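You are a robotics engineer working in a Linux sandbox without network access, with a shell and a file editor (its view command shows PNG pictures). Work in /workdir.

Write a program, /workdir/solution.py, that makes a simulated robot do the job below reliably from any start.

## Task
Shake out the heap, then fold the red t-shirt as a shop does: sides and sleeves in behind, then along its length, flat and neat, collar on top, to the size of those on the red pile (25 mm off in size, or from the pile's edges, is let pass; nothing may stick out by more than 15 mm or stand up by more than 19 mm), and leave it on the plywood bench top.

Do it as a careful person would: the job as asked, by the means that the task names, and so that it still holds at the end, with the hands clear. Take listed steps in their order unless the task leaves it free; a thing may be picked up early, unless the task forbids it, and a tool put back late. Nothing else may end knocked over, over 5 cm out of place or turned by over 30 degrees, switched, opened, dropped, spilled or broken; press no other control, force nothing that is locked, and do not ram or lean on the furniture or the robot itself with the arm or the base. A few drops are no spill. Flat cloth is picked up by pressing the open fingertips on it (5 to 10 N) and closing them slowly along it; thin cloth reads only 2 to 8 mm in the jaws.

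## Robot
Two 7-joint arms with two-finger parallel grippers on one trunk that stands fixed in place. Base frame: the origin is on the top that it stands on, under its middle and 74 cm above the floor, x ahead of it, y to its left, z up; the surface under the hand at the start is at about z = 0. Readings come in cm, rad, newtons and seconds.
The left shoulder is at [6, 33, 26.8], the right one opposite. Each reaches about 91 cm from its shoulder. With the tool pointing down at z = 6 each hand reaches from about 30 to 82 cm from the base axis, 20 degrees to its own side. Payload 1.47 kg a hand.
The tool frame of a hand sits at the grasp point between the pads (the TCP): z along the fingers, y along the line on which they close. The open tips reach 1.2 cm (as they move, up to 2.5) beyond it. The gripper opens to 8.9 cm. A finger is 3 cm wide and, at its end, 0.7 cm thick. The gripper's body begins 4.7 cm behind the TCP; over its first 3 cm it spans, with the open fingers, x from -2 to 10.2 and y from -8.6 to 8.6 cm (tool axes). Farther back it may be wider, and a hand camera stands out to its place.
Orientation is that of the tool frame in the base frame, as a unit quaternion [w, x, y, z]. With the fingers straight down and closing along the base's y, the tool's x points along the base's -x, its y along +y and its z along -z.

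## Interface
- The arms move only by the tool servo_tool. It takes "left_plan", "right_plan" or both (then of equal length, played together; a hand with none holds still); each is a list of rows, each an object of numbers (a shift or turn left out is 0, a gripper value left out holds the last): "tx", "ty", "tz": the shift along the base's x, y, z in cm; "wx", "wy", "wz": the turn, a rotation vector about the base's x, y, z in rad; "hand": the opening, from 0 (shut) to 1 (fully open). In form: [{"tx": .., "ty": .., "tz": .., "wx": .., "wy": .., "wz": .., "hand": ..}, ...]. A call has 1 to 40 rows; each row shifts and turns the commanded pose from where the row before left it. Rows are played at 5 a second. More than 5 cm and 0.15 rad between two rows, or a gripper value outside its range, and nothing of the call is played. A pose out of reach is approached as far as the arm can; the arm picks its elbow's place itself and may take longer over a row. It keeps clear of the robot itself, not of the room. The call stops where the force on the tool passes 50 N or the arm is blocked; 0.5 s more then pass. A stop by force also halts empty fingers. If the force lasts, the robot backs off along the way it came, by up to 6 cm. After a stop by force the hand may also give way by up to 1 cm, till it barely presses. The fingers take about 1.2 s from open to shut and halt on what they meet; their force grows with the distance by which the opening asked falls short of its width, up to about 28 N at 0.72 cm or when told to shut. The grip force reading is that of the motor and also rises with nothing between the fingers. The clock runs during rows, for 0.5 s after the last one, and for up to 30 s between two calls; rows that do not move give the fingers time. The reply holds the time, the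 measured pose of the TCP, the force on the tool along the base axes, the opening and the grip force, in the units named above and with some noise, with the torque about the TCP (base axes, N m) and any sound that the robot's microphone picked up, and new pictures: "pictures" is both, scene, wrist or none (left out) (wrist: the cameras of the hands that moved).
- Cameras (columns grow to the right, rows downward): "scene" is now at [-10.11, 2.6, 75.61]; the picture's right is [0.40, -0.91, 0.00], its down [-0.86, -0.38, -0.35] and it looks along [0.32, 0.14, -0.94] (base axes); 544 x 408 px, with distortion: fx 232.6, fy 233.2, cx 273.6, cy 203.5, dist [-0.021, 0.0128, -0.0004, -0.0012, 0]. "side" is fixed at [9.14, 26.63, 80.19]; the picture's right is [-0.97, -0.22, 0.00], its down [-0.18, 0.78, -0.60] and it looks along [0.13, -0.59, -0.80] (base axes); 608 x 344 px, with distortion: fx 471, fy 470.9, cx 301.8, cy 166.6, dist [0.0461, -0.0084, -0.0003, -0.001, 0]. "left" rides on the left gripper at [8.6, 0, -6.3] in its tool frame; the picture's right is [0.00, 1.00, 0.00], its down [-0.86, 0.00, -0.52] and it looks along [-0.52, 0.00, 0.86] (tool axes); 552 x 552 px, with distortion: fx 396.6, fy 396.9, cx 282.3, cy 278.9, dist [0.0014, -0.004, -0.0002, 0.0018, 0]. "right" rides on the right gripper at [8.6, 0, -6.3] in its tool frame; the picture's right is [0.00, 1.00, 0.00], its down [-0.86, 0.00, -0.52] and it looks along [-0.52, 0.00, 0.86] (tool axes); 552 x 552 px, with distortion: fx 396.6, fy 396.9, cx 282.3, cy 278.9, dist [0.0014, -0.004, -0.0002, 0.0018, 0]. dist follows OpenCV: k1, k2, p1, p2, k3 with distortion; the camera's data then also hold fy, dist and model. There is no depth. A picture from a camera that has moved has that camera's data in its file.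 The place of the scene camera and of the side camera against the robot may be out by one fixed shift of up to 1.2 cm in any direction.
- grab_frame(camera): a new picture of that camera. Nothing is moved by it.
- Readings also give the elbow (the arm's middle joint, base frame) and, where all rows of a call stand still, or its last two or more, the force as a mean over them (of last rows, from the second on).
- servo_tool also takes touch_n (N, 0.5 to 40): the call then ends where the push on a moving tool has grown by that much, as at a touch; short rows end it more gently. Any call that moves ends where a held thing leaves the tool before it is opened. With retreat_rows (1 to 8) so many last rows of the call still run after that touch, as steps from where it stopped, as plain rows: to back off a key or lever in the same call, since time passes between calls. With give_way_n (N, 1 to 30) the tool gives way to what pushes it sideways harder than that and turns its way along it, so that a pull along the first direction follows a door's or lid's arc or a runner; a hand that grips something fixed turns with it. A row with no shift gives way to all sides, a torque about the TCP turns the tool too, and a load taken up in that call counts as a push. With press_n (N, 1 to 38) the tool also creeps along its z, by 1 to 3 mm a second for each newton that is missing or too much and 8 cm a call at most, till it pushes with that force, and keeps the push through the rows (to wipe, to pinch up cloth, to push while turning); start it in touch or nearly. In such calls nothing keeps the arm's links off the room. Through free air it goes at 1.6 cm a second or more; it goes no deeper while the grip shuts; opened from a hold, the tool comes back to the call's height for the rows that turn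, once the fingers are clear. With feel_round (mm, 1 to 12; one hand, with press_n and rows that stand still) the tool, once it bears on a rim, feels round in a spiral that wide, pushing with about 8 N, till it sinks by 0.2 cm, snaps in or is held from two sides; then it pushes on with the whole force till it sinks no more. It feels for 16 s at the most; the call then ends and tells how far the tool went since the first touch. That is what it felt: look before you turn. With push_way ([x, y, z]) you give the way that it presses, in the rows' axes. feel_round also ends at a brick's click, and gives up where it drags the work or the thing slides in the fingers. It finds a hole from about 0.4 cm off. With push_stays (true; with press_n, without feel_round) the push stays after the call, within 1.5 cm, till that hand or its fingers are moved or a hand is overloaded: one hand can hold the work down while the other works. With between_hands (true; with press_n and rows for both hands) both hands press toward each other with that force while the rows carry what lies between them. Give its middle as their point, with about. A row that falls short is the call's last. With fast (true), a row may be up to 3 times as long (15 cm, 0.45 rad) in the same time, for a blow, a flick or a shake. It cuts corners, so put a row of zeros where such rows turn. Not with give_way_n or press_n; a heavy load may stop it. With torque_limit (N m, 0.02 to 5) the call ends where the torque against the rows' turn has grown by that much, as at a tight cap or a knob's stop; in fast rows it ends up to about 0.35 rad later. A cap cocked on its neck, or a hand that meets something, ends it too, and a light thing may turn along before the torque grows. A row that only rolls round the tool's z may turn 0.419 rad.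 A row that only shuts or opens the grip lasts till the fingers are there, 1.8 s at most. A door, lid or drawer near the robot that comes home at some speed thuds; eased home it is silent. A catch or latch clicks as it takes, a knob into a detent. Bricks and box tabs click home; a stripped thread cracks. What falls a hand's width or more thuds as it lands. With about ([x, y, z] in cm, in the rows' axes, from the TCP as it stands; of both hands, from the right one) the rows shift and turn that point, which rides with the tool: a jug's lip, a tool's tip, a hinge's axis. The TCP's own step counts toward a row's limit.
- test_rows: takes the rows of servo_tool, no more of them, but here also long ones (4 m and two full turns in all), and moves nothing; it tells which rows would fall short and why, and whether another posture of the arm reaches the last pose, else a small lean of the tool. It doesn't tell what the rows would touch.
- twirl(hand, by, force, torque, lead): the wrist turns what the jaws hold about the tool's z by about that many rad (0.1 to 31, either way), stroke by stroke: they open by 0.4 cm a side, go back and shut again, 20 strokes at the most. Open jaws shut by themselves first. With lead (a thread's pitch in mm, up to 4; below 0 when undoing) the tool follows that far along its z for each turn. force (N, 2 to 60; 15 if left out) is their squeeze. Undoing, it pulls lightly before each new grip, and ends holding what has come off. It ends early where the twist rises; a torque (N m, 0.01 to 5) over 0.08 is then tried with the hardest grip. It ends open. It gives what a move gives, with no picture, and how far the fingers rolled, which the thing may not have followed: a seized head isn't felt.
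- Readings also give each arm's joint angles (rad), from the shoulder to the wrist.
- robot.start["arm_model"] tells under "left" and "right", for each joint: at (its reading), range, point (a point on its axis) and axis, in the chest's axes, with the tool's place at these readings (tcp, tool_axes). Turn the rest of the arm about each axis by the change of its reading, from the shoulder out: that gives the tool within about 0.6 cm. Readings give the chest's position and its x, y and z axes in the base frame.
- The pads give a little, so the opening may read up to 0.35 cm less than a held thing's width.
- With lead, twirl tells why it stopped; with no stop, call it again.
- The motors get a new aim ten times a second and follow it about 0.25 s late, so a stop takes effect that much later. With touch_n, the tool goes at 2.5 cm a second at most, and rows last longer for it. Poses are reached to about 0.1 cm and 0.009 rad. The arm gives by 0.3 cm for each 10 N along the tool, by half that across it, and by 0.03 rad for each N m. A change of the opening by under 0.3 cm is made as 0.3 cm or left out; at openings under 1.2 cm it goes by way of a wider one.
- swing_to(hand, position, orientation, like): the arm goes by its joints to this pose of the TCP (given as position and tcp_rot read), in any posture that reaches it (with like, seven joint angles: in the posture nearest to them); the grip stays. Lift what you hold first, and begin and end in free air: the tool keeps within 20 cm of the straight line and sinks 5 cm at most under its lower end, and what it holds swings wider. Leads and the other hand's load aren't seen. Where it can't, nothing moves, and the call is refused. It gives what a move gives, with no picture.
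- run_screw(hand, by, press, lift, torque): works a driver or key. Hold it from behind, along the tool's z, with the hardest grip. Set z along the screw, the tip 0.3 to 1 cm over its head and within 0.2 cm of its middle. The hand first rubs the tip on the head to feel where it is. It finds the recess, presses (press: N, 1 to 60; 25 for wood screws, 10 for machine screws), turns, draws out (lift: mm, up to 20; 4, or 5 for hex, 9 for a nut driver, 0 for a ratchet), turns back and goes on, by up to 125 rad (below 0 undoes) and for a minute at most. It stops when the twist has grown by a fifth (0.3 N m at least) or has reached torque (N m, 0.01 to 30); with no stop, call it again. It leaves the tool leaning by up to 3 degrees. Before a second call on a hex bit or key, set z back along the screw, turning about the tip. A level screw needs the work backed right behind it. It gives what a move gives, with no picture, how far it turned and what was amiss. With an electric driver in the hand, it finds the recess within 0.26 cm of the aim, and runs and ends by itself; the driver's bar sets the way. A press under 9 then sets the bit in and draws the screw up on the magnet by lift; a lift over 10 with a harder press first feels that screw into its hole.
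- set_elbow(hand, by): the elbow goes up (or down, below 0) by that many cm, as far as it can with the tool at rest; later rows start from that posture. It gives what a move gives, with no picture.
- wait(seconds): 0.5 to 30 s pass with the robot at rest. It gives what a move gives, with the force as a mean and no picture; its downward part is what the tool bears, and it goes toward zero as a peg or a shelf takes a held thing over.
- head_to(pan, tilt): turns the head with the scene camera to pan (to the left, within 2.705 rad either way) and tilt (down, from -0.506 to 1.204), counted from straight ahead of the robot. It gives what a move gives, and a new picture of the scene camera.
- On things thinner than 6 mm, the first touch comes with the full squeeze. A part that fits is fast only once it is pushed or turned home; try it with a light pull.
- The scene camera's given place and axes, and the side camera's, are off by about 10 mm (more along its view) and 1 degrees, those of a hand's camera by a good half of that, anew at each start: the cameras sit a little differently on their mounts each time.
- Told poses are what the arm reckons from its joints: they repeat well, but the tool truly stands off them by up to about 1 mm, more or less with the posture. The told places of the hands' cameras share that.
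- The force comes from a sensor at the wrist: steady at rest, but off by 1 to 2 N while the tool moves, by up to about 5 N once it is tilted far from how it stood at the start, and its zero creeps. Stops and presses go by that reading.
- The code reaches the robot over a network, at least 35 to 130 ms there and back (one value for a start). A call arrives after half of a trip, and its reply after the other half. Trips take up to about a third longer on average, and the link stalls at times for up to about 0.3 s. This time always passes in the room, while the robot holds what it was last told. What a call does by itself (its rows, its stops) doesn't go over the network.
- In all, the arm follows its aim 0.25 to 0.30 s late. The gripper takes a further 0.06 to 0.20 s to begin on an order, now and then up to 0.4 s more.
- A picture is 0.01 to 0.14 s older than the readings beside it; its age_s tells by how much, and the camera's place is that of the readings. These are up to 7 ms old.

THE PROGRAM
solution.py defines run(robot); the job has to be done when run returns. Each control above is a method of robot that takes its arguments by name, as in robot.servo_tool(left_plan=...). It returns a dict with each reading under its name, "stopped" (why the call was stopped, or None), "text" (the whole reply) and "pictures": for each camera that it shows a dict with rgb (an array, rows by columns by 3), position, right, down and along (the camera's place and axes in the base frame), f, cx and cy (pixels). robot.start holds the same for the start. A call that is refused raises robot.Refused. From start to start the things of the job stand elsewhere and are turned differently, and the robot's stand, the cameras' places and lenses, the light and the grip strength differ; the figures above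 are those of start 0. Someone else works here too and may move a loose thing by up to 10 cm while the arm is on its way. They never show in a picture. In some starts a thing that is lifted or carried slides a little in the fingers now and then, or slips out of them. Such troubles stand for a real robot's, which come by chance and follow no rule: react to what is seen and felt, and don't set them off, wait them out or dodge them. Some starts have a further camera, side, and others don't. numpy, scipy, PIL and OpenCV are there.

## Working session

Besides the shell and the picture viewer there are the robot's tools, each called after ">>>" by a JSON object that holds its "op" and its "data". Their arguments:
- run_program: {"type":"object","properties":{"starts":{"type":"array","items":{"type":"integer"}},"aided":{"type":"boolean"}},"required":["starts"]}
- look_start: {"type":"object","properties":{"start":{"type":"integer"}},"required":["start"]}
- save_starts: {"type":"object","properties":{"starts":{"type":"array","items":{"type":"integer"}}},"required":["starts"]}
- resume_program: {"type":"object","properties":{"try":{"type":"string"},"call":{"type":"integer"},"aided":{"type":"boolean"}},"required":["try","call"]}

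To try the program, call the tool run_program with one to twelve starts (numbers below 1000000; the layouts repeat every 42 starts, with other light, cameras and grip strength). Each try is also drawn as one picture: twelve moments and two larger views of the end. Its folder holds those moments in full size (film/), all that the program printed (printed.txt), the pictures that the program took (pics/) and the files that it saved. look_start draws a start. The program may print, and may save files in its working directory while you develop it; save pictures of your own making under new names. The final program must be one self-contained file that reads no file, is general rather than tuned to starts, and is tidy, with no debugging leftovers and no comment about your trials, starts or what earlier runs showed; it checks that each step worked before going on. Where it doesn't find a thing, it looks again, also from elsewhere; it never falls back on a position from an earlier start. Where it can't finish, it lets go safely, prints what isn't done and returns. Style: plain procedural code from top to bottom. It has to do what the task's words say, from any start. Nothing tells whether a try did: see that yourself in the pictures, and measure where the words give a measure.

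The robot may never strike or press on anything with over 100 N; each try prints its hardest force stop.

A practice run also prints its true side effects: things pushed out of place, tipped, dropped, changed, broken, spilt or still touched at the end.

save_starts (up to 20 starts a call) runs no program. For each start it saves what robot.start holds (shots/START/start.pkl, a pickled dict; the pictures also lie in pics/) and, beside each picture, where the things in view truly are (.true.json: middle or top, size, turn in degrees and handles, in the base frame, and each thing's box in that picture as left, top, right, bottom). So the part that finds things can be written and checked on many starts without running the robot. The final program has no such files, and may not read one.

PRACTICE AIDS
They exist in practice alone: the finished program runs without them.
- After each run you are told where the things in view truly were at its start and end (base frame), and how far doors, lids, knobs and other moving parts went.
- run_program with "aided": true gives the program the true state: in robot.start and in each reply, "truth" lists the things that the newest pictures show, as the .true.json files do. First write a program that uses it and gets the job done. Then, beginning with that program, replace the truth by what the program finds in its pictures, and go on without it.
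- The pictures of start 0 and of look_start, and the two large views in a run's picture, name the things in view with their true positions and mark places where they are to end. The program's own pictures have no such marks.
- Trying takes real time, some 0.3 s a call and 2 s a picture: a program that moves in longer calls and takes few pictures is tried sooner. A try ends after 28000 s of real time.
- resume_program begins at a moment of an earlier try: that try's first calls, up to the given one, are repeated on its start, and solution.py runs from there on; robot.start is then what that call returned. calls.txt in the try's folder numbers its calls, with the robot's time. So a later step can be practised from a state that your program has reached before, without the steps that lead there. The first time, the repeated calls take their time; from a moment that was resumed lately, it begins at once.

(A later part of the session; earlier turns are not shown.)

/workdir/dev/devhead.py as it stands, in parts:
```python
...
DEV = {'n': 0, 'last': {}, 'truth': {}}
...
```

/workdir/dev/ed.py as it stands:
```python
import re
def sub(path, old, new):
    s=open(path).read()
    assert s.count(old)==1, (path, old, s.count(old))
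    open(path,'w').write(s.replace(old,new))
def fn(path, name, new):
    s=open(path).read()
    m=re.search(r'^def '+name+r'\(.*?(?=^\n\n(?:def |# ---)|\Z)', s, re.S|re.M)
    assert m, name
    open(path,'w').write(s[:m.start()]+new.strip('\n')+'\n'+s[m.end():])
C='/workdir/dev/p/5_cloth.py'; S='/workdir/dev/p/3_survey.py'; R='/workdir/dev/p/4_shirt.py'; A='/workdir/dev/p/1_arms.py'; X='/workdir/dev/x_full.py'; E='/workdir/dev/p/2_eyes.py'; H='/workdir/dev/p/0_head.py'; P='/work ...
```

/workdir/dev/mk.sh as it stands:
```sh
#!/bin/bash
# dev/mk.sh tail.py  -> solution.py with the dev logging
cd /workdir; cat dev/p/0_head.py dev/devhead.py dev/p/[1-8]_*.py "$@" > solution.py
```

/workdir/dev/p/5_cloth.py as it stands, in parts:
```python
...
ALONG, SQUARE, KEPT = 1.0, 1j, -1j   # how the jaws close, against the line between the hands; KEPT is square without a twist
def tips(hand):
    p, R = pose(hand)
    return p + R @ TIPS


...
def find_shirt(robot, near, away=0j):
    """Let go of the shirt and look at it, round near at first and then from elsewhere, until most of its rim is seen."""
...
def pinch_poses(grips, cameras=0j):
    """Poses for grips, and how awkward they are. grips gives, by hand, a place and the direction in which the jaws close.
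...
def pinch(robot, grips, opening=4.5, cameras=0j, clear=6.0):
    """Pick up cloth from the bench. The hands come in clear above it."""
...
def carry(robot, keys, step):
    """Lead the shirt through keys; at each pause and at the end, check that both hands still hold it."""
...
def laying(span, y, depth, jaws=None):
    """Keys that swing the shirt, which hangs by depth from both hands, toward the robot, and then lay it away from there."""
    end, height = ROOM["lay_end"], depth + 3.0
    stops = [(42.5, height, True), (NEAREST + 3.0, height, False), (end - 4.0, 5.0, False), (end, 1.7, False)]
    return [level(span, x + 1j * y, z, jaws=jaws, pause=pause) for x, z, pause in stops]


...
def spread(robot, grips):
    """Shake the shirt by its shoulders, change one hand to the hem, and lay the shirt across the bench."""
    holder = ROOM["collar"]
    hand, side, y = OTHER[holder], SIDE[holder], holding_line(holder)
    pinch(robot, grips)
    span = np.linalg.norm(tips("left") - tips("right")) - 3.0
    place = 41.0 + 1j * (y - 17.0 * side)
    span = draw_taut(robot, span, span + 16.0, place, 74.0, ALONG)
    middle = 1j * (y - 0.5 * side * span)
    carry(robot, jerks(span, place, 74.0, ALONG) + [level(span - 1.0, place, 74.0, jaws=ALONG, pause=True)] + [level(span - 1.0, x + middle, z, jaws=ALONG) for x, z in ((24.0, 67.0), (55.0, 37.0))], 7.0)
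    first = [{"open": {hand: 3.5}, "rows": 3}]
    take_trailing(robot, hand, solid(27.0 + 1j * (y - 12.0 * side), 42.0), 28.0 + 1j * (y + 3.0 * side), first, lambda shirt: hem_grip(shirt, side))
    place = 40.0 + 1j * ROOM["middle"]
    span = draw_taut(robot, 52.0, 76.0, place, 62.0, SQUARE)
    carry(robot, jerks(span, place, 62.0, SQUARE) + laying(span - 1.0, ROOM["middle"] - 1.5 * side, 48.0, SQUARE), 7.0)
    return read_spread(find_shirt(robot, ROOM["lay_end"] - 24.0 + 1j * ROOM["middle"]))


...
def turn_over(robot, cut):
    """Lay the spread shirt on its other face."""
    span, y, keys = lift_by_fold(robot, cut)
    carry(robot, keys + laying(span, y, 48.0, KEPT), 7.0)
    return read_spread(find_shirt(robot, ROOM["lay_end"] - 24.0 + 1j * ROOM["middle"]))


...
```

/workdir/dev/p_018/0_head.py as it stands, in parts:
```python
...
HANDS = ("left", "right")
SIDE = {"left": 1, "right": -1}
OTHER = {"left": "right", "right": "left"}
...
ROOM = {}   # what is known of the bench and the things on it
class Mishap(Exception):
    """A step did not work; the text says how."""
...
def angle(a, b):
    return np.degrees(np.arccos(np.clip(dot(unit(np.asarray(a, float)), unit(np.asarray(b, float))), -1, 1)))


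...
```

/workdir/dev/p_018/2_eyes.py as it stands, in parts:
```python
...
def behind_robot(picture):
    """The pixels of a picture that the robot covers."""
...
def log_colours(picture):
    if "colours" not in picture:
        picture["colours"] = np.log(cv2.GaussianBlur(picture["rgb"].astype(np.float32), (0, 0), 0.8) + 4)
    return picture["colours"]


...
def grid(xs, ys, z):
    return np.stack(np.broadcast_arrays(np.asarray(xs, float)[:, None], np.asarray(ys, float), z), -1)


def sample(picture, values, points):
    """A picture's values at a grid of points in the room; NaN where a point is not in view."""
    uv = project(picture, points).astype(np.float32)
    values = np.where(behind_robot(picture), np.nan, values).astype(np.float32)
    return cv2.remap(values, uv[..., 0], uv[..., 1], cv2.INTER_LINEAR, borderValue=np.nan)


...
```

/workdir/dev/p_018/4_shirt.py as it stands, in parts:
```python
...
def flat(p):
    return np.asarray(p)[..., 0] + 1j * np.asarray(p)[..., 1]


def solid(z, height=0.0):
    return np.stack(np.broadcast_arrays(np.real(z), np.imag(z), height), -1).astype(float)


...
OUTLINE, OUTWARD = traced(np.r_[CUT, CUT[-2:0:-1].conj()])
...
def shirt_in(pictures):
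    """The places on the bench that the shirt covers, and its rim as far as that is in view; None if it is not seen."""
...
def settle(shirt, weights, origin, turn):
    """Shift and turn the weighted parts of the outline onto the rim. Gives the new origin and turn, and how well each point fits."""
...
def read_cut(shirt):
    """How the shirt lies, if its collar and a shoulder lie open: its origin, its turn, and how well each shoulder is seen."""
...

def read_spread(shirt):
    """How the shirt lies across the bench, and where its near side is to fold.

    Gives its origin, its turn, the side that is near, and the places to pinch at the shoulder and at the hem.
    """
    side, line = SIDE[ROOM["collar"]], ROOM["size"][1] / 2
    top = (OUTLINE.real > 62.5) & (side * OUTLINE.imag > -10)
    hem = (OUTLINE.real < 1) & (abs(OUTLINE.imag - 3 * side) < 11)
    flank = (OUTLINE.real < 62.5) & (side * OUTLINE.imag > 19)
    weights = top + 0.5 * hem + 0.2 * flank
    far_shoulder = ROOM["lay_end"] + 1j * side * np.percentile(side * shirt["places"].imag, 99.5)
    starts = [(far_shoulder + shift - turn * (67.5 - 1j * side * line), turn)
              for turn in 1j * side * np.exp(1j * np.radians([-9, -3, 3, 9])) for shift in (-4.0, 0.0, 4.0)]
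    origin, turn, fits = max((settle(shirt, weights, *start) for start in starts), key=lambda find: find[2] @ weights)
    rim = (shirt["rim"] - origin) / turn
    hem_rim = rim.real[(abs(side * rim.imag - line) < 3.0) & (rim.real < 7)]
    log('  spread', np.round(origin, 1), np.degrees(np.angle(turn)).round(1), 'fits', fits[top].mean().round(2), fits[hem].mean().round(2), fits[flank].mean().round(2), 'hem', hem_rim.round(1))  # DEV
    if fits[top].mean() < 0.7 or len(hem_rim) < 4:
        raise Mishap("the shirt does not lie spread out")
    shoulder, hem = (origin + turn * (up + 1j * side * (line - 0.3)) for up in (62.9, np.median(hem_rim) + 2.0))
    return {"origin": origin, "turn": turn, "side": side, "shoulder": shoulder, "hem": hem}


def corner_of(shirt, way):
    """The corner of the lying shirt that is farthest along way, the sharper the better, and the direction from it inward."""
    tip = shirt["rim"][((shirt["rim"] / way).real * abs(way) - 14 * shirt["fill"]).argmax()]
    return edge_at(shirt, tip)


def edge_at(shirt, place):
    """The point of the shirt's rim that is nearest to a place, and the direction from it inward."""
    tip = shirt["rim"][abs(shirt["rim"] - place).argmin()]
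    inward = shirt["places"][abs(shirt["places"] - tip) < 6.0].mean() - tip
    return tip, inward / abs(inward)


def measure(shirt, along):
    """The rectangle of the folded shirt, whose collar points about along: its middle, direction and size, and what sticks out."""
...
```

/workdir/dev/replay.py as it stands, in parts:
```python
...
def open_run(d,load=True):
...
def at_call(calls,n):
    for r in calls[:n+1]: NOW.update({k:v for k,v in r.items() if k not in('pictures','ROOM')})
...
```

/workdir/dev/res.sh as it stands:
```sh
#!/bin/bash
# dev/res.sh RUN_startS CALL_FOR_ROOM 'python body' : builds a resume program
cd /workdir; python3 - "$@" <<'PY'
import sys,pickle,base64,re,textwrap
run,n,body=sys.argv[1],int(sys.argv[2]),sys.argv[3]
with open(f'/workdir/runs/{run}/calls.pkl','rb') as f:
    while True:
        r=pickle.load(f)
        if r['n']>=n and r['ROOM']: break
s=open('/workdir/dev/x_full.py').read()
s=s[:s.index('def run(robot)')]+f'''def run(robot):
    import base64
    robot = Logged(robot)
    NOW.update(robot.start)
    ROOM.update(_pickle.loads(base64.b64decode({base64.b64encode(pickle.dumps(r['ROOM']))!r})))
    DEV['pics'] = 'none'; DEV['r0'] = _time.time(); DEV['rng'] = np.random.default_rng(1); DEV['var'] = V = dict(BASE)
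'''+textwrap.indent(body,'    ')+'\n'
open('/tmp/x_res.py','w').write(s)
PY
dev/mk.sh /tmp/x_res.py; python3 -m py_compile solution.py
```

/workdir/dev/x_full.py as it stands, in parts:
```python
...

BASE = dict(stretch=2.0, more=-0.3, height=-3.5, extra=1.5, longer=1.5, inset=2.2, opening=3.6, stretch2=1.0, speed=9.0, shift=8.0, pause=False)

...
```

View /workdir/dev/t.png

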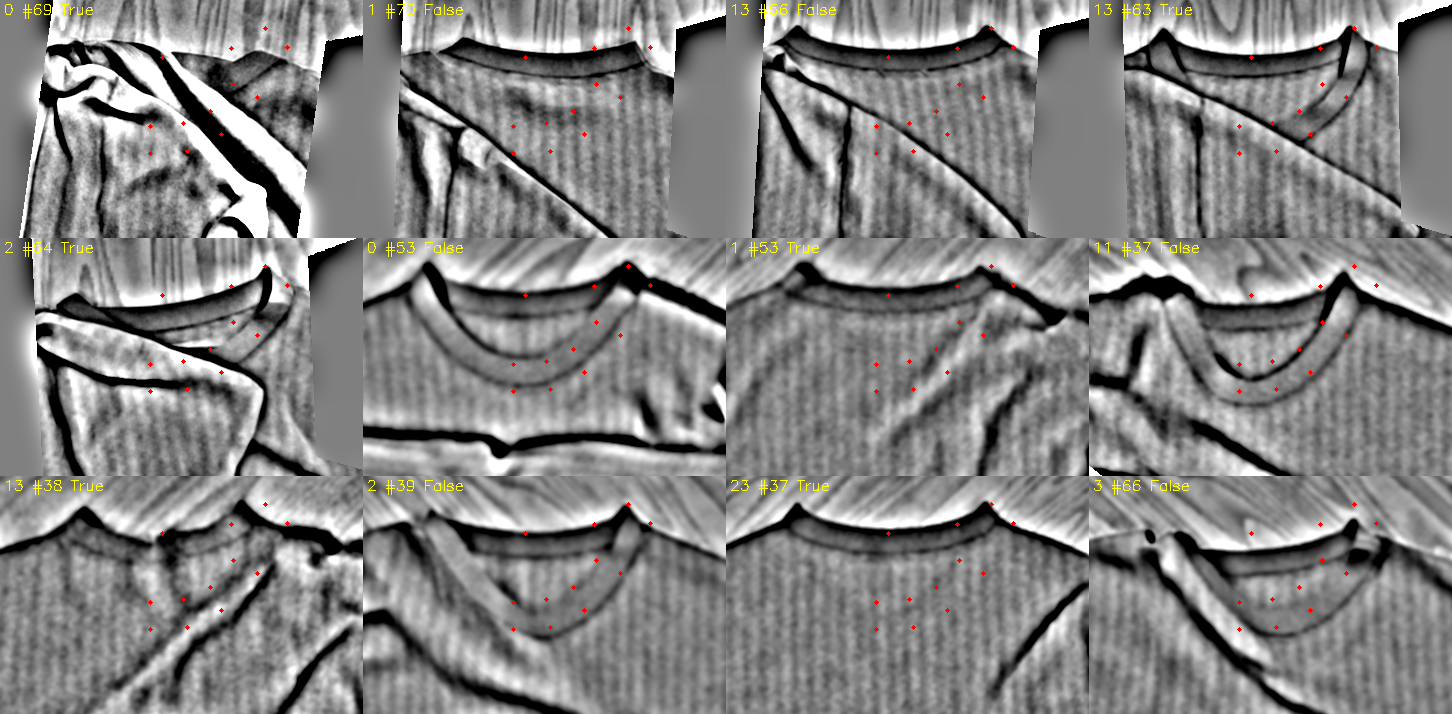

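```bash
cd /workdir; export OPENBLAS_NUM_THREADS=1; cat > dev/neck2.py <<'EOF'
exec(open('/workdir/dev/replay.py').read())
log=lambda *a:None
import time
RIB=np.array([[65.6+9.0j,63.6+8.1j,61.7+6.5j,60.2+4.5j],[65.6+6.6j,64.2+5.9j,62.9+4.7j,62.0+3.2j]])
def neck_rib(pictures,origin,turn,side,cap=2.5,off=0.4):
    seams=np.array([np.interp(np.linspace(0,3,22),range(4),seam.real+1j*side*seam.imag) for seam in RIB])
    pivot=seams.mean()
    shifts=flat(grid(np.arange(-1.6,1.7,0.13),np.arange(-1.6,1.7,0.13),0)).reshape(-1,1,1)
    best=[0]
    for picture,twist in product(pictures,np.exp(1j*np.radians([-14,-7,0,7,14]))):
        lines=pivot+(seams-pivot)*twist
        beside=off*1j*np.exp(1j*np.angle(np.gradient(lines,axis=1)))
        left,on,right=(sample(picture,log_colours(picture)[...,0],solid(origin+turn*(lines+shifts+k*beside),0.5).reshape(len(shifts),-1,3)) for k in(-1,0,1))
        dips=np.clip(np.nan_to_num(100*((left+right)/2-on),nan=-1),-cap,cap).reshape(len(shifts),2,-1).mean(-1)
        best.append(dips.min(1).max())
    return max(best)
S=[]
for s,n,f in [(0,69,1),(1,70,0),(13,56,0),(13,63,1),(2,54,1)]:
    calls=open_run(f'017_start{s}'); r=calls[n]; at_call(calls,n)
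    cut=next(c['ROOM']['cut'] for c in calls[n+1:] if c['ROOM'] and 'cut' in c['ROOM'])
    p=r['pictures']['left']; behind_robot(p); S.append((f'{s}#{n} close',f,[p],cut,[1]))
    m={0:68,1:68,13:54 if n==56 else 61,2:53}[s]; at_call(calls,m); ps=list(calls[m]['pictures'].values()); [behind_robot(p) for p in ps]; S.append((f'{s}#{m} far',f,ps,cut,[1]))
for s,n,f in [(0,53,1),(1,53,0),(11,37,1),(13,38,0),(2,39,1),(23,37,0),(3,66,1)]:
    calls=open_run(f'017_start{s}'); r=calls[n]; at_call(calls,n)
    sh=shirt_in(list(r['pictures'].values())); S.append((f'{s}#{n} diag',f,sh['pictures'],read_cut(sh),[1,-1]))
for name,f,ps,cut,sides in S:
    t=time.time()
    print(name,f,[[round(float(neck_rib(ps,cut['origin'],cut['turn'],sd,cap,off)),2) for sd in sides] for cap,off in((2.5,0.4),(4,0.4),(2.5,0.55))],
      'neg',[round(float(neck_rib(ps,cut['origin']+cut['turn']*d,cut['turn'],sides[0])),2) for d in(-10,-10-10j,-20,-20-10j,-8+5j)])
EOF
python3 dev/neck2.py
```

```text
0#69 close 1 [[1.03], [1.39], [1.15]] neg [0.33, 1.14, 0.93, 0.79, 0.08]
0#68 far 1 [[1.1], [1.45], [1.04]] neg [0.83, 1.31, 0.83, 0.89, 0.72]
1#70 close 0 [[0.65], [0.73], [0.66]] neg [0.86, 0.61, 1.2, 0.65, 0.03]
1#68 far 0 [[0.55], [0.71], [0.67]] neg [0.83, 0.86, 1.26, 1.27, 0.61]
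13#56 close 0 [[0.57], [0.65], [0.6]] neg [0.78, 0.98, 0.83, 0.46, 0.04]
13#54 far 0 [[0.68], [0.82], [0.75]] neg [0.85, 0.77, 1.53, 0.92, 1.0]
13#63 close 1 [[1.92], [3.04], [2.31]] neg [0.76, 0.95, 0.81, 0.57, 0.45]
13#61 far 1 [[1.92], [2.43], [2.03]] neg [0.68, 0.85, 1.03, 0.83, 0.88]
2#54 close 1 [[2.3], [3.66], [2.32]] neg [0.91, 0.73, 0.35, 0.34, 0.59]
2#53 far 1 [[1.94], [2.87], [2.08]] neg [1.61, 0.87, 0.68, 1.07, 0.88]
0#53 diag 1 [[2.16, 2.48], [3.01, 3.75], [2.39, 2.5]] neg [1.06, 1.02, 0.32, 0.7, 0.86]
1#53 diag 0 [[1.47, 0.74], [1.62, 0.99], [1.82, 0.75]] neg [1.03, 0.81, 0.63, 0.8, 1.24]
11#37 diag 1 [[2.5, 1.78], [3.91, 2.77], [2.5, 1.94]] neg [0.79, 0.66, 0.78, 0.0, 0.79]
13#38 diag 0 [[2.49, 0.8], [3.68, 1.17], [2.5, 0.9]] neg [0.85, 1.65, 0.53, 1.16, 1.06]
2#39 diag 1 [[1.9, 1.03], [2.72, 1.45], [2.2, 0.92]] neg [0.81, 0.75, 0.66, 0.77, 0.66]
23#37 diag 0 [[0.66, 0.71], [0.71, 0.89], [0.71, 0.81]] neg [1.18, 0.73, 0.79, 0.58, 1.24]
3#66 diag 1 [[1.25, 1.86], [1.65, 2.55], [1.49, 2.18]] neg [0.68, 0.69, 0.56, 0.49, 0.59]
```

```bash
cd /workdir; export OPENBLAS_NUM_THREADS=1; COLS=4 STEP=0.17 python3 dev/tops.py 017 '0:68 1:68 13:54,61 17:54,61 2:53 3:81'; cp dev/t.png dev/t_a.png;  for s in 0 1 13 17 2 3 11 23; do echo -n "$s: "; grep -E "^#.*rows (look_at<take_trailing<spread|carry<spread)" runs/017_start$s/log.txt | sed -E 's/^#([0-9]+) .*rows (.)[a-z_]*<.*/\1\2/' | tr '\n' ','; grep "  hem \[" runs/017_start$s/log.txt; done
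```

```text
0: 59c,60c,61l,66c,67c,  hem [32.7 -3.7j 33.6-12.1j  0.8 +0.6j]
1: 59c,60c,61l,66c,67c,  hem [23.8-0.6j 22. -8.1j  1. -0.1j]
13: 44c,46c,47l,52c,53c,  hem [21.1 -1.7j 21.8-10.j   1.  +0.1j]
17: 43c,44c,45l,51c,52c,  hem [25.8 -3.9j 24.2-11.6j  1.  -0.1j]
2: 44c,45c,46l,51c,52c,  hem [24.3 -2.8j 23.4-10.4j  1.  -0.1j]
3: 72c,73c,74l,79c,80c,  hem [32. +8.3j 29.3+0.9j  1. -0.3j]
11: 43c,45c,46l,  hem [27.3 +5.5j 28.5+13.7j  1.  -0.2j]
23: 43c,44c,46l,52c,  hem [35.8-45.6j 31.3-39.1j  0.9 +0.4j]
```

View /workdir/dev/t_a.png

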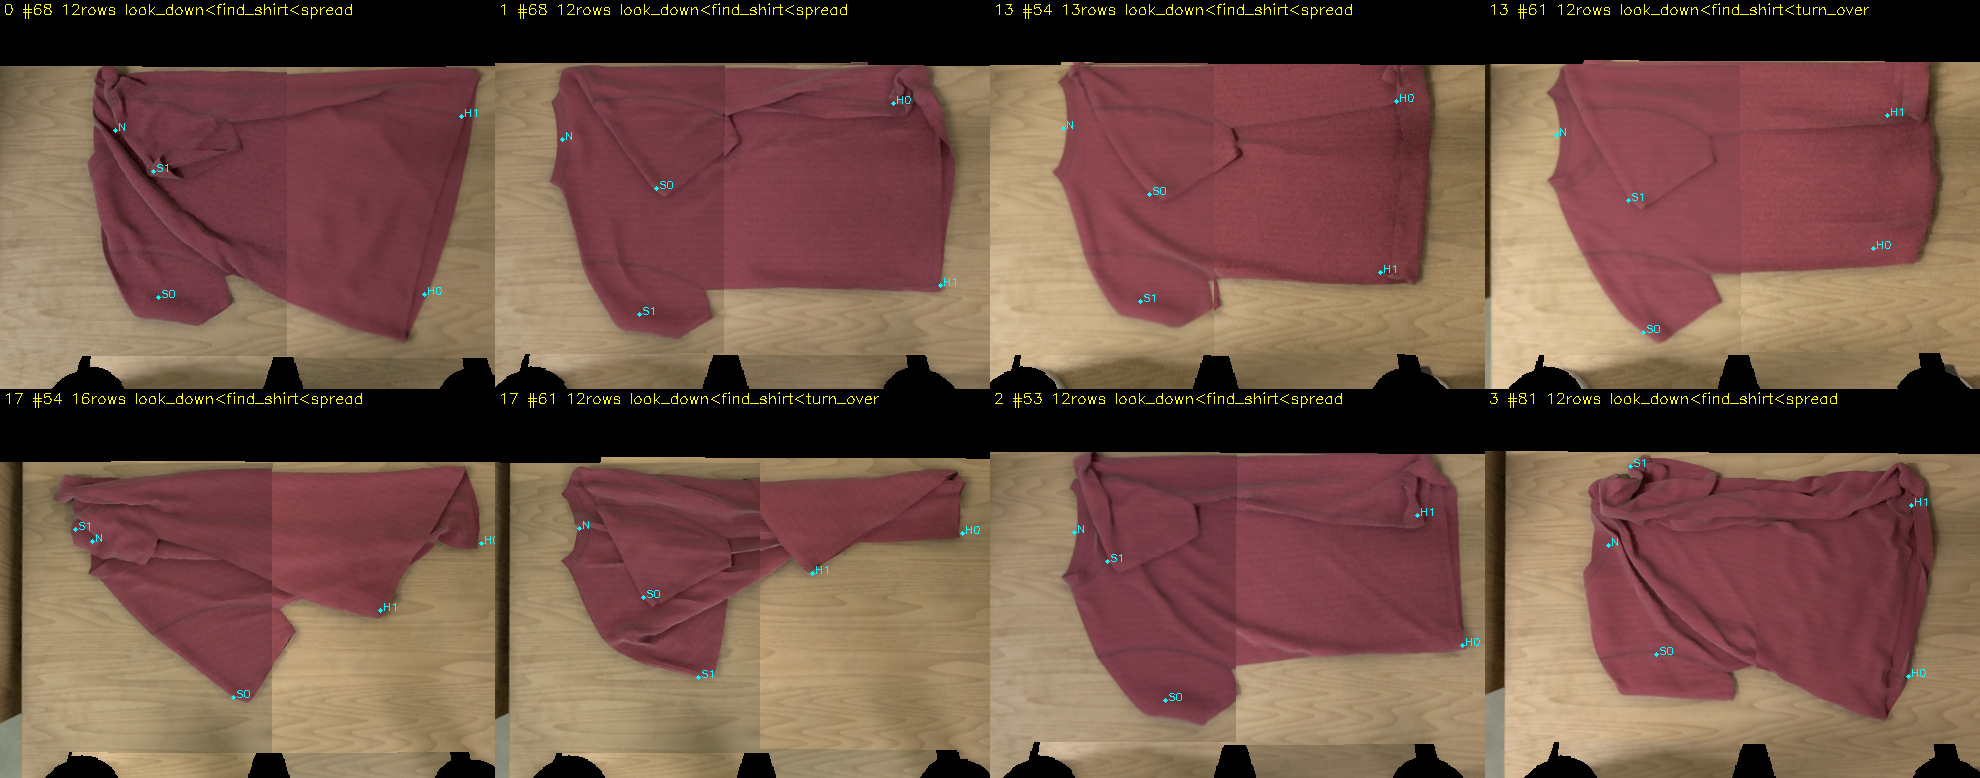

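```bash
cd /workdir; export OPENBLAS_NUM_THREADS=1; cat > /tmp/e.py <<'EOF'
exec(open('dev/ed.py').read())
fn(R,'read_spread','''def read_spread(shirt):
    """How the shirt lies across the bench: its origin, its turn, the side that is near, and that side's corner of the hem."""
    side, line = SIDE[ROOM["collar"]], ROOM["size"][1] / 2
    top = (OUTLINE.real > 62.5) & (side * OUTLINE.imag > -9)
    weights = top + 0.15 * ((OUTLINE.real > 55) & (side * OUTLINE.imag > 19))
    highest = shirt["rim"][(side * shirt["rim"].imag).argmax()]
    starts = [(highest + shift - turn * 67.5, turn)
              for turn in 1j * side * np.exp(1j * np.radians([-20, -10, 0, 10, 20])) for shift in np.arange(-12.0, 13.0, 4.0)]
    origin, turn, fits = max((settle(shirt, weights, *start) for start in starts), key=lambda find: find[2] @ weights)
    corner = corner_of(shirt, 1j * side * (-1.0 + 0.8j * side))[0]
    ring = shirt["rim"][abs(abs(shirt["rim"] - corner) - (24.2 - line + DEV['var']['taper'])) < 1.0]
    hem, inward = edge_at(shirt, min(ring, key=lambda place: side * ((place - corner) / turn).imag, default=corner))
    shoulder = origin + turn * (62.9 + 1j * side * (line - 0.3))
    log('  spread', np.round(origin, 1), np.degrees(np.angle(turn)).round(1), 'fits', fits[top].mean().round(2), 'hem', np.round([corner, hem, (hem - origin) / turn, inward], 1), 'length', round(abs(shoulder - hem) + 2.5, 1))  # DEV
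    if fits[top].mean() < 0.7:
        raise Mishap("the shirt does not lie spread out")
    return {"origin": origin, "turn": turn, "side": side, "shoulder": shoulder, "hem": hem + 2.0 * inward, "corner": corner, "shirt": shirt}
''')
s=open(C).read()
s+='''

def flip(robot, grips, pivot, outward, flatter, short, lean, speed, opening):
    """Pinch the cloth, and turn it over the line through pivot that is square to outward."""
    pinch(robot, grips, opening, cameras=DEV['var']['cameras'])
    radii = {hand: ((flat(tips(hand)) - pivot) / outward).real for hand in HANDS}
    keys = []
    for turn in np.radians([30, 60, 90, 120, 150, 180]):
        keys.append({hand: solid(flat(tips(hand)) - outward * (radii[hand] - short / 2) * (1 - np.cos(turn)), 2.4 + flatter * (radii[hand] - short / 2) * np.sin(turn)) for hand in HANDS})
        keys[-1].update(jaws=KEPT, lean=lean * outward * turn / np.pi)
    carry(robot, keys, speed)


def fold_flap(robot, cut):
    side, collar, shirt = cut["side"], ROOM["collar"], cut["shirt"]
    far = (cut["far"][collar] - cut["far"][OTHER[collar]])
    outward = 1j * side * far / abs(far)
    tip, inward = corner_of(shirt, outward + 0.3 * far / abs(far))
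    grips = {collar: (tip + 2.8 * inward, outward), OTHER[collar]: (cut["corner"] + (2.2 - 2.6j * side) * far / abs(far), outward)}
    pivot = cut["far"][collar] + outward * (ROOM["size"][1] - 0.5)
    log('  flap', np.round([grips[h][0] for h in HANDS], 1), np.round(pivot, 1), pinch_poses(grips)[1])
    flip(robot, grips, pivot, outward, 0.85, 3.0, 0.6, 6.0, 4.0)
    return measure(find_shirt(robot, pivot - 14 * outward + 1j * (ROOM["middle"] - pivot.imag), -0.6 * outward), 1j * side)


def fold_over(robot, strip):
    along, side = strip["along"], SIDE[ROOM["collar"]]
    top = strip["middle"] + along * strip["length"] / 2
    outward = -1j * side * along * (strip["width"] / 2 - 2.4)
    near = ROOM["collar"] if DEV['var']['near'] else OTHER[ROOM["collar"]]
    grips = {near: (top - 4.5 * along - outward, along), OTHER[near]: (top - 4.5 * along + outward, along)}
    DEV['var']['cameras'] = 1.0
    flip(robot, grips, top - along * (ROOM["size"][0] - 0.5), along, 0.8, 3.0, 0.6, 10.0, 4.0)
    return measure(find_shirt(robot, top - along * 54, -0.6 * along), -along)
'''
s=s.replace('''    carry(robot, keys + laying(span, y, 48.0, KEPT), 7.0)
    return read_spread(find_shirt(robot, ROOM["lay_end"] - 24.0 + 1j * ROOM["middle"]))''','''    carry(robot, keys + laying(span, y, 48.0, KEPT), 7.0)
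    far = {hand: flat(tips(hand)) for hand in HANDS}
    return dict(read_spread(find_shirt(robot, ROOM["lay_end"] - 24.0 + 1j * ROOM["middle"])), far=far)''')
open(C,'w').write(s)
sub(X,"longer=1.5,","longer=1.5, taper=0.0, cameras=0j, near=True,")
EOF
python3 /tmp/e.py; dev/res.sh 017_start2 60 "ROOM['lay_end'] = 66.0; cut = turn_over(robot, ROOM['cut']); package = fold_over(robot, fold_flap(robot, cut)); look_closely(robot, solid(package['middle']), height=45.0)"; cat dev/mm.sh; sed -n 1,200p dev/mock.py
```

```text
#!/bin/bash
cd /workdir; for s in "$@"; do echo "== $s"; timeout 200 python3 dev/mock.py $s /workdir/dev/patch_full.py 2>&1 | tail -3; grep -E '!!|WARN|MISHAP' /tmp/mock/log.txt | sed "s/'//g" | cut -c1-170| head -${N:-14}; grep '^#' /tmp/mock/log.txt | tail -1; done
"""joint-level mock: python3 dev/mock.py START [patch.py]  (catches exceptions, reports near hits)"""
import pickle, os, copy, sys, json, glob
src=open(os.environ.get('SOL','/workdir/solution.py')).read(); os.makedirs('/tmp/mock',exist_ok=True); os.chdir('/tmp/mock')
if os.path.exists('log.txt'): os.remove('log.txt')
exec(src)
PULL=float(os.environ.get('PULL',0.0))
def _rodr(axis, a):
    x, y, z = axis
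    K = np.array([[0, -z, y], [z, 0, -x], [-y, x, 0]])
    return np.eye(3) + np.sin(a) * K + (1 - np.cos(a)) * K @ K
def _fk(m, q):
    R, t = np.eye(3), np.array([0, 0, 26.8]); pts, axes = [], []
    for k in range(7):
        p, a = np.array(m['point'][k]), np.array(m['axis'][k]); a = a / np.linalg.norm(a)
        pts.append(R @ p + t); axes.append(R @ a)
        Q = _rodr(a, q[k] - m['at'][k]); t = t + R @ (p - Q @ p); R = R @ Q
    return R @ np.array(m['tcp']) + t, R @ np.array(m['tool_axes']).T, np.array(pts), np.array(axes)
def _ik(m,q,p,R,n=4,pull=0):
    lim=np.array(m['range'])
    for it in range(n):
        pp,RR,pts,axes=_fk(m,q)
        e=np.r_[p-pp,30*Rotation.from_matrix(R@RR.T).as_rotvec()]
        J=np.r_[np.cross(axes,pp-pts).T,30*axes.T]
        dq=J.T@np.linalg.solve(J@J.T+1*np.eye(6),e)
        if pull and it==0:
            nv=np.linalg.svd(J)[2][-1]; dq=dq-pull*nv*(nv@((q-lim.mean(1))/(lim[:,1]-lim[:,0])**2*37))
        q=np.clip(q+dq*min(1,0.3/(np.abs(dq).max()+1e-9)),lim[:,0]+.02,lim[:,1]-.02)
    pp,RR,pts,axes=_fk(m,q)
    return q,np.linalg.norm(np.r_[p-pp,30*Rotation.from_matrix(R@RR.T).as_rotvec()]),pts
class M:
    class Refused(Exception): pass
    def __init__(s,i):
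        s.start=pickle.load(open(f'/workdir/shots/{i}/start.pkl','rb'))
        th={}
        for f in glob.glob(f'/workdir/shots/{i}/pics/*.true.json'):
            for t in json.load(open(f))['things']: th[t['name']]=t
        b=th['plywood bench top']['top']; s.bench=b
        if not any(k.startswith('folded') for k in th):
            th['folded']={'name':'folded','centre':[20,b[1]-40,3.7] if b[0]>25 else [36,b[1]+34,3.7],'yaw':90,'size':[28.6,37.2,2]}
        s.start['truth']=list(th.values()); s.th=th
        s.r=copy.deepcopy(s.start); s.m=s.start['arm_model']; s.B=b[0]<25
    def out(s): return s.r
    def put(s,h,p,R,q=None):
        x,y,z,w=Rotation.from_matrix(R).as_quat()
        s.r[h+'_position']=np.round(p,2).tolist(); s.r[h+'_tcp_rot']=[w,x,y,z]
        q,e,pts=_ik(s.m[h],np.array(s.r[h+'_joint angles'] if q is None else q),np.array(p),R,4,PULL)
        s.r[h+'_joint angles']=q.tolist(); s.r[h+'_elbow']=pts[3].tolist()
        return e,pts
    def get(s,h):
        w,x,y,z=s.r[h+'_tcp_rot']; return np.array(s.r[h+'_position']),Rotation.from_quat([x,y,z,w]).as_matrix()
    def swing_to(s,hand,position,orientation,like=None):
        w,x,y,z=orientation; s.put(hand,position,Rotation.from_quat([x,y,z,w]).as_matrix(),like); s.r['clock']+=3.5; return s.out()
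    def set_elbow(s,hand,by):
        p,R=s.get(hand); m=s.m[hand]; q=np.array(s.r[hand+'_joint angles']); z0=_fk(m,q)[2][3][2]
        for it in range(100):
            pp,RR,pts,axes=_fk(m,q); nv=np.linalg.svd(np.r_[np.cross(axes,pp-pts).T,30*axes.T])[2][-1]
            c=[_ik(m,q+d*nv,p,R) for d in (-.05,.05)]; b=max(c,key=lambda c:c[2][3][2])
            if b[2][3][2]<pts[3][2]+0.02 or pts[3][2]>z0+by: break
            q=b[0]
        s.put(hand,p,R,q); s.r['clock']+=1.5; return s.out()
    def head_to(s,**k): s.r['clock']+=1.3; return s.out()
    def wait(s,**k): return s.out()
    def grab_frame(s,camera): return s.out()
    def servo_tool(s,left_plan=None,right_plan=None,fast=False,**k):
        plans={h:pl for h,pl in (('left',left_plan),('right',right_plan)) if pl}
        n=len(left_plan or right_plan); assert 1<=n<=40
        assert not (fast and 'press_n' in k)
        bad={}
        def warn(key,v,i):
            if v>0 and v>bad.get(key,(0,0))[0]: bad[key]=(round(float(v),1),i)
        for i in range(n):
            balls={}
            for h in HANDS:
                p,R=s.get(h)
                if h in plans:
                    row=plans[h][i]
                    d=np.array([row.get(a,0) for a in('tx','ty','tz')]);w=np.array([row.get(a,0) for a in('wx','wy','wz')])
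                    assert np.linalg.norm(d)<=(15 if fast else 5) and np.linalg.norm(w)<=(.45 if fast else .15),(d,w)
                    s.put(h,p+d/2,Rotation.from_rotvec(w/2).as_matrix()@R)
                    p,R=p+d,Rotation.from_rotvec(w).as_matrix()@R
                    e,pts=s.put(h,p,R); warn(h+' short',e-1,i)
                    if 'hand' in row:
                        assert 0<=row['hand']<=1
                        s.r[h+'_grip_width']=max(row['hand']*8.88,0.4); s.r[h+'_grasp_force']=25 if row['hand']<0.04 else 0
                else: pts=_fk(s.m[h],np.array(s.r[h+'_joint angles']))[2]
                sh,el,wr=np.array([6,33*SIDE[h],26.8]),pts[3],pts[5]
                B=np.r_[[sh+t*(el-sh) for t in (.3,.65,1)],[el+t*(wr-el) for t in (.35,.7,1)],p+HAND_BALLS@R.T]
                balls[h]=B; rad=BALL_RADII[-len(B):]
                if s.B: warn(h+' backwall',-10.5-el[0],i); warn(h+' sidewall',(B[:,1]+rad+1).max()-(s.bench[1]+69),i)
                else: warn(h+' farwall',(B[:,0]+rad).max()-(s.bench[0]+39),i); warn(h+' sidewall',(s.bench[1]-69)-(B[:,1]-rad-1).min(),i)
                warn(h+' table',(rad-B[:,2]).max(),i); warn(h+' j7',abs(s.r[h+'_joint angles'][6])-2.9,i)
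            warn('arms',-(np.linalg.norm(balls['left'][:,None]-balls['right'],axis=-1)-rad[:,None]-rad).min(),i)
        s.r['clock']=round(s.r['clock']+0.2*n+0.6,1)
        if bad: log('  !!',bad,'of',n)
        return s.out()
if __name__=='__main__':
    ROBOT=M(int(sys.argv[1]))
    if len(sys.argv)>2: exec(open(sys.argv[2]).read())
    run(ROBOT)
```

```bash
cd /workdir; ls; ls dev dev/p; wc -l dev/p/* dev/x_full.py; ls runs 2>/dev/null | tail -5; cat dev/res.sh dev/mk.sh dev/rs.sh
```

```text
__pycache__
dev
pics
runs
shots
solution.py
start0
dev:
base.py
brief.py
col.py
corners.py
cuts.py
devhead.py
e1.py
e2.py
e3.py
ed.py
f1.py
f2.py
f3.py
f4.py
fit.py
fitnull.py
gaps.py
hang.py
hmap.py
k1.py
kin.py
lg.py
lib0.py
lib1.py
looks.py
mk.sh
mm.sh
mock.py
mock0.py
mont.py
neck.py
neck2.py
old2_4_cloth.py
old_4_cloth.py
p
p_015
p_016
p_018
patch_full.py
patch_survey.py
pinches.py
replay.py
res.sh
rs.sh
scenes0.png
scenes16.png
scenes32.png
sol_012.py
summ.py
t.png
t1.py
t_a.png
tops.py
x_full.py
x_pinch.py
x_survey.py

dev/p:
0_head.py
1_arms.py
2_eyes.py
3_survey.py
4_shirt.py
5_cloth.py
   50 dev/p/0_head.py
  272 dev/p/1_arms.py
  123 dev/p/2_eyes.py
  199 dev/p/3_survey.py
  166 dev/p/4_shirt.py
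  369 dev/p/5_cloth.py
   73 dev/x_full.py
 1252 total
017_start6
018_start2
019_start2
020_start2
021_start2
#!/bin/bash
# dev/res.sh RUN_startS CALL_FOR_ROOM 'python body' : builds a resume program
cd /workdir; python3 - "$@" <<'PY'
import sys,pickle,base64,re,textwrap
run,n,body=sys.argv[1],int(sys.argv[2]),sys.argv[3]
with open(f'/workdir/runs/{run}/calls.pkl','rb') as f:
    while True:
        r=pickle.load(f)
        if r['n']>=n and r['ROOM']: break
s=open('/workdir/dev/x_full.py').read()
s=s[:s.index('def run(robot)')]+f'''def run(robot):
    import base64
    robot = Logged(robot)
    NOW.update(robot.start)
    ROOM.update(_pickle.loads(base64.b64decode({base64.b64encode(pickle.dumps(r['ROOM']))!r})))
    DEV['pics'] = 'none'; DEV['r0'] = _time.time(); DEV['rng'] = np.random.default_rng(1); DEV['var'] = V = dict(BASE)
'''+textwrap.indent(body,'    ')+'\n'
open('/tmp/x_res.py','w').write(s)
PY
dev/mk.sh /tmp/x_res.py; python3 -m py_compile solution.py
#!/bin/bash
# dev/mk.sh tail.py  -> solution.py with the dev logging
cd /workdir; cat dev/p/0_head.py dev/devhead.py dev/p/[1-8]_*.py "$@" > solution.py
#!/bin/bash
cd /workdir; export OPENBLAS_NUM_THREADS=1; date; grep -E "${3:-^#|measured|  T|length fold|MISHAP}" runs/$1_start${2:-2}/log.txt | cut -c1-250; COLS=${COLS:-3} STEP=${STEP:-0.15} python3 dev/tops.py $1 "${2:-2}:@look_down"
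```

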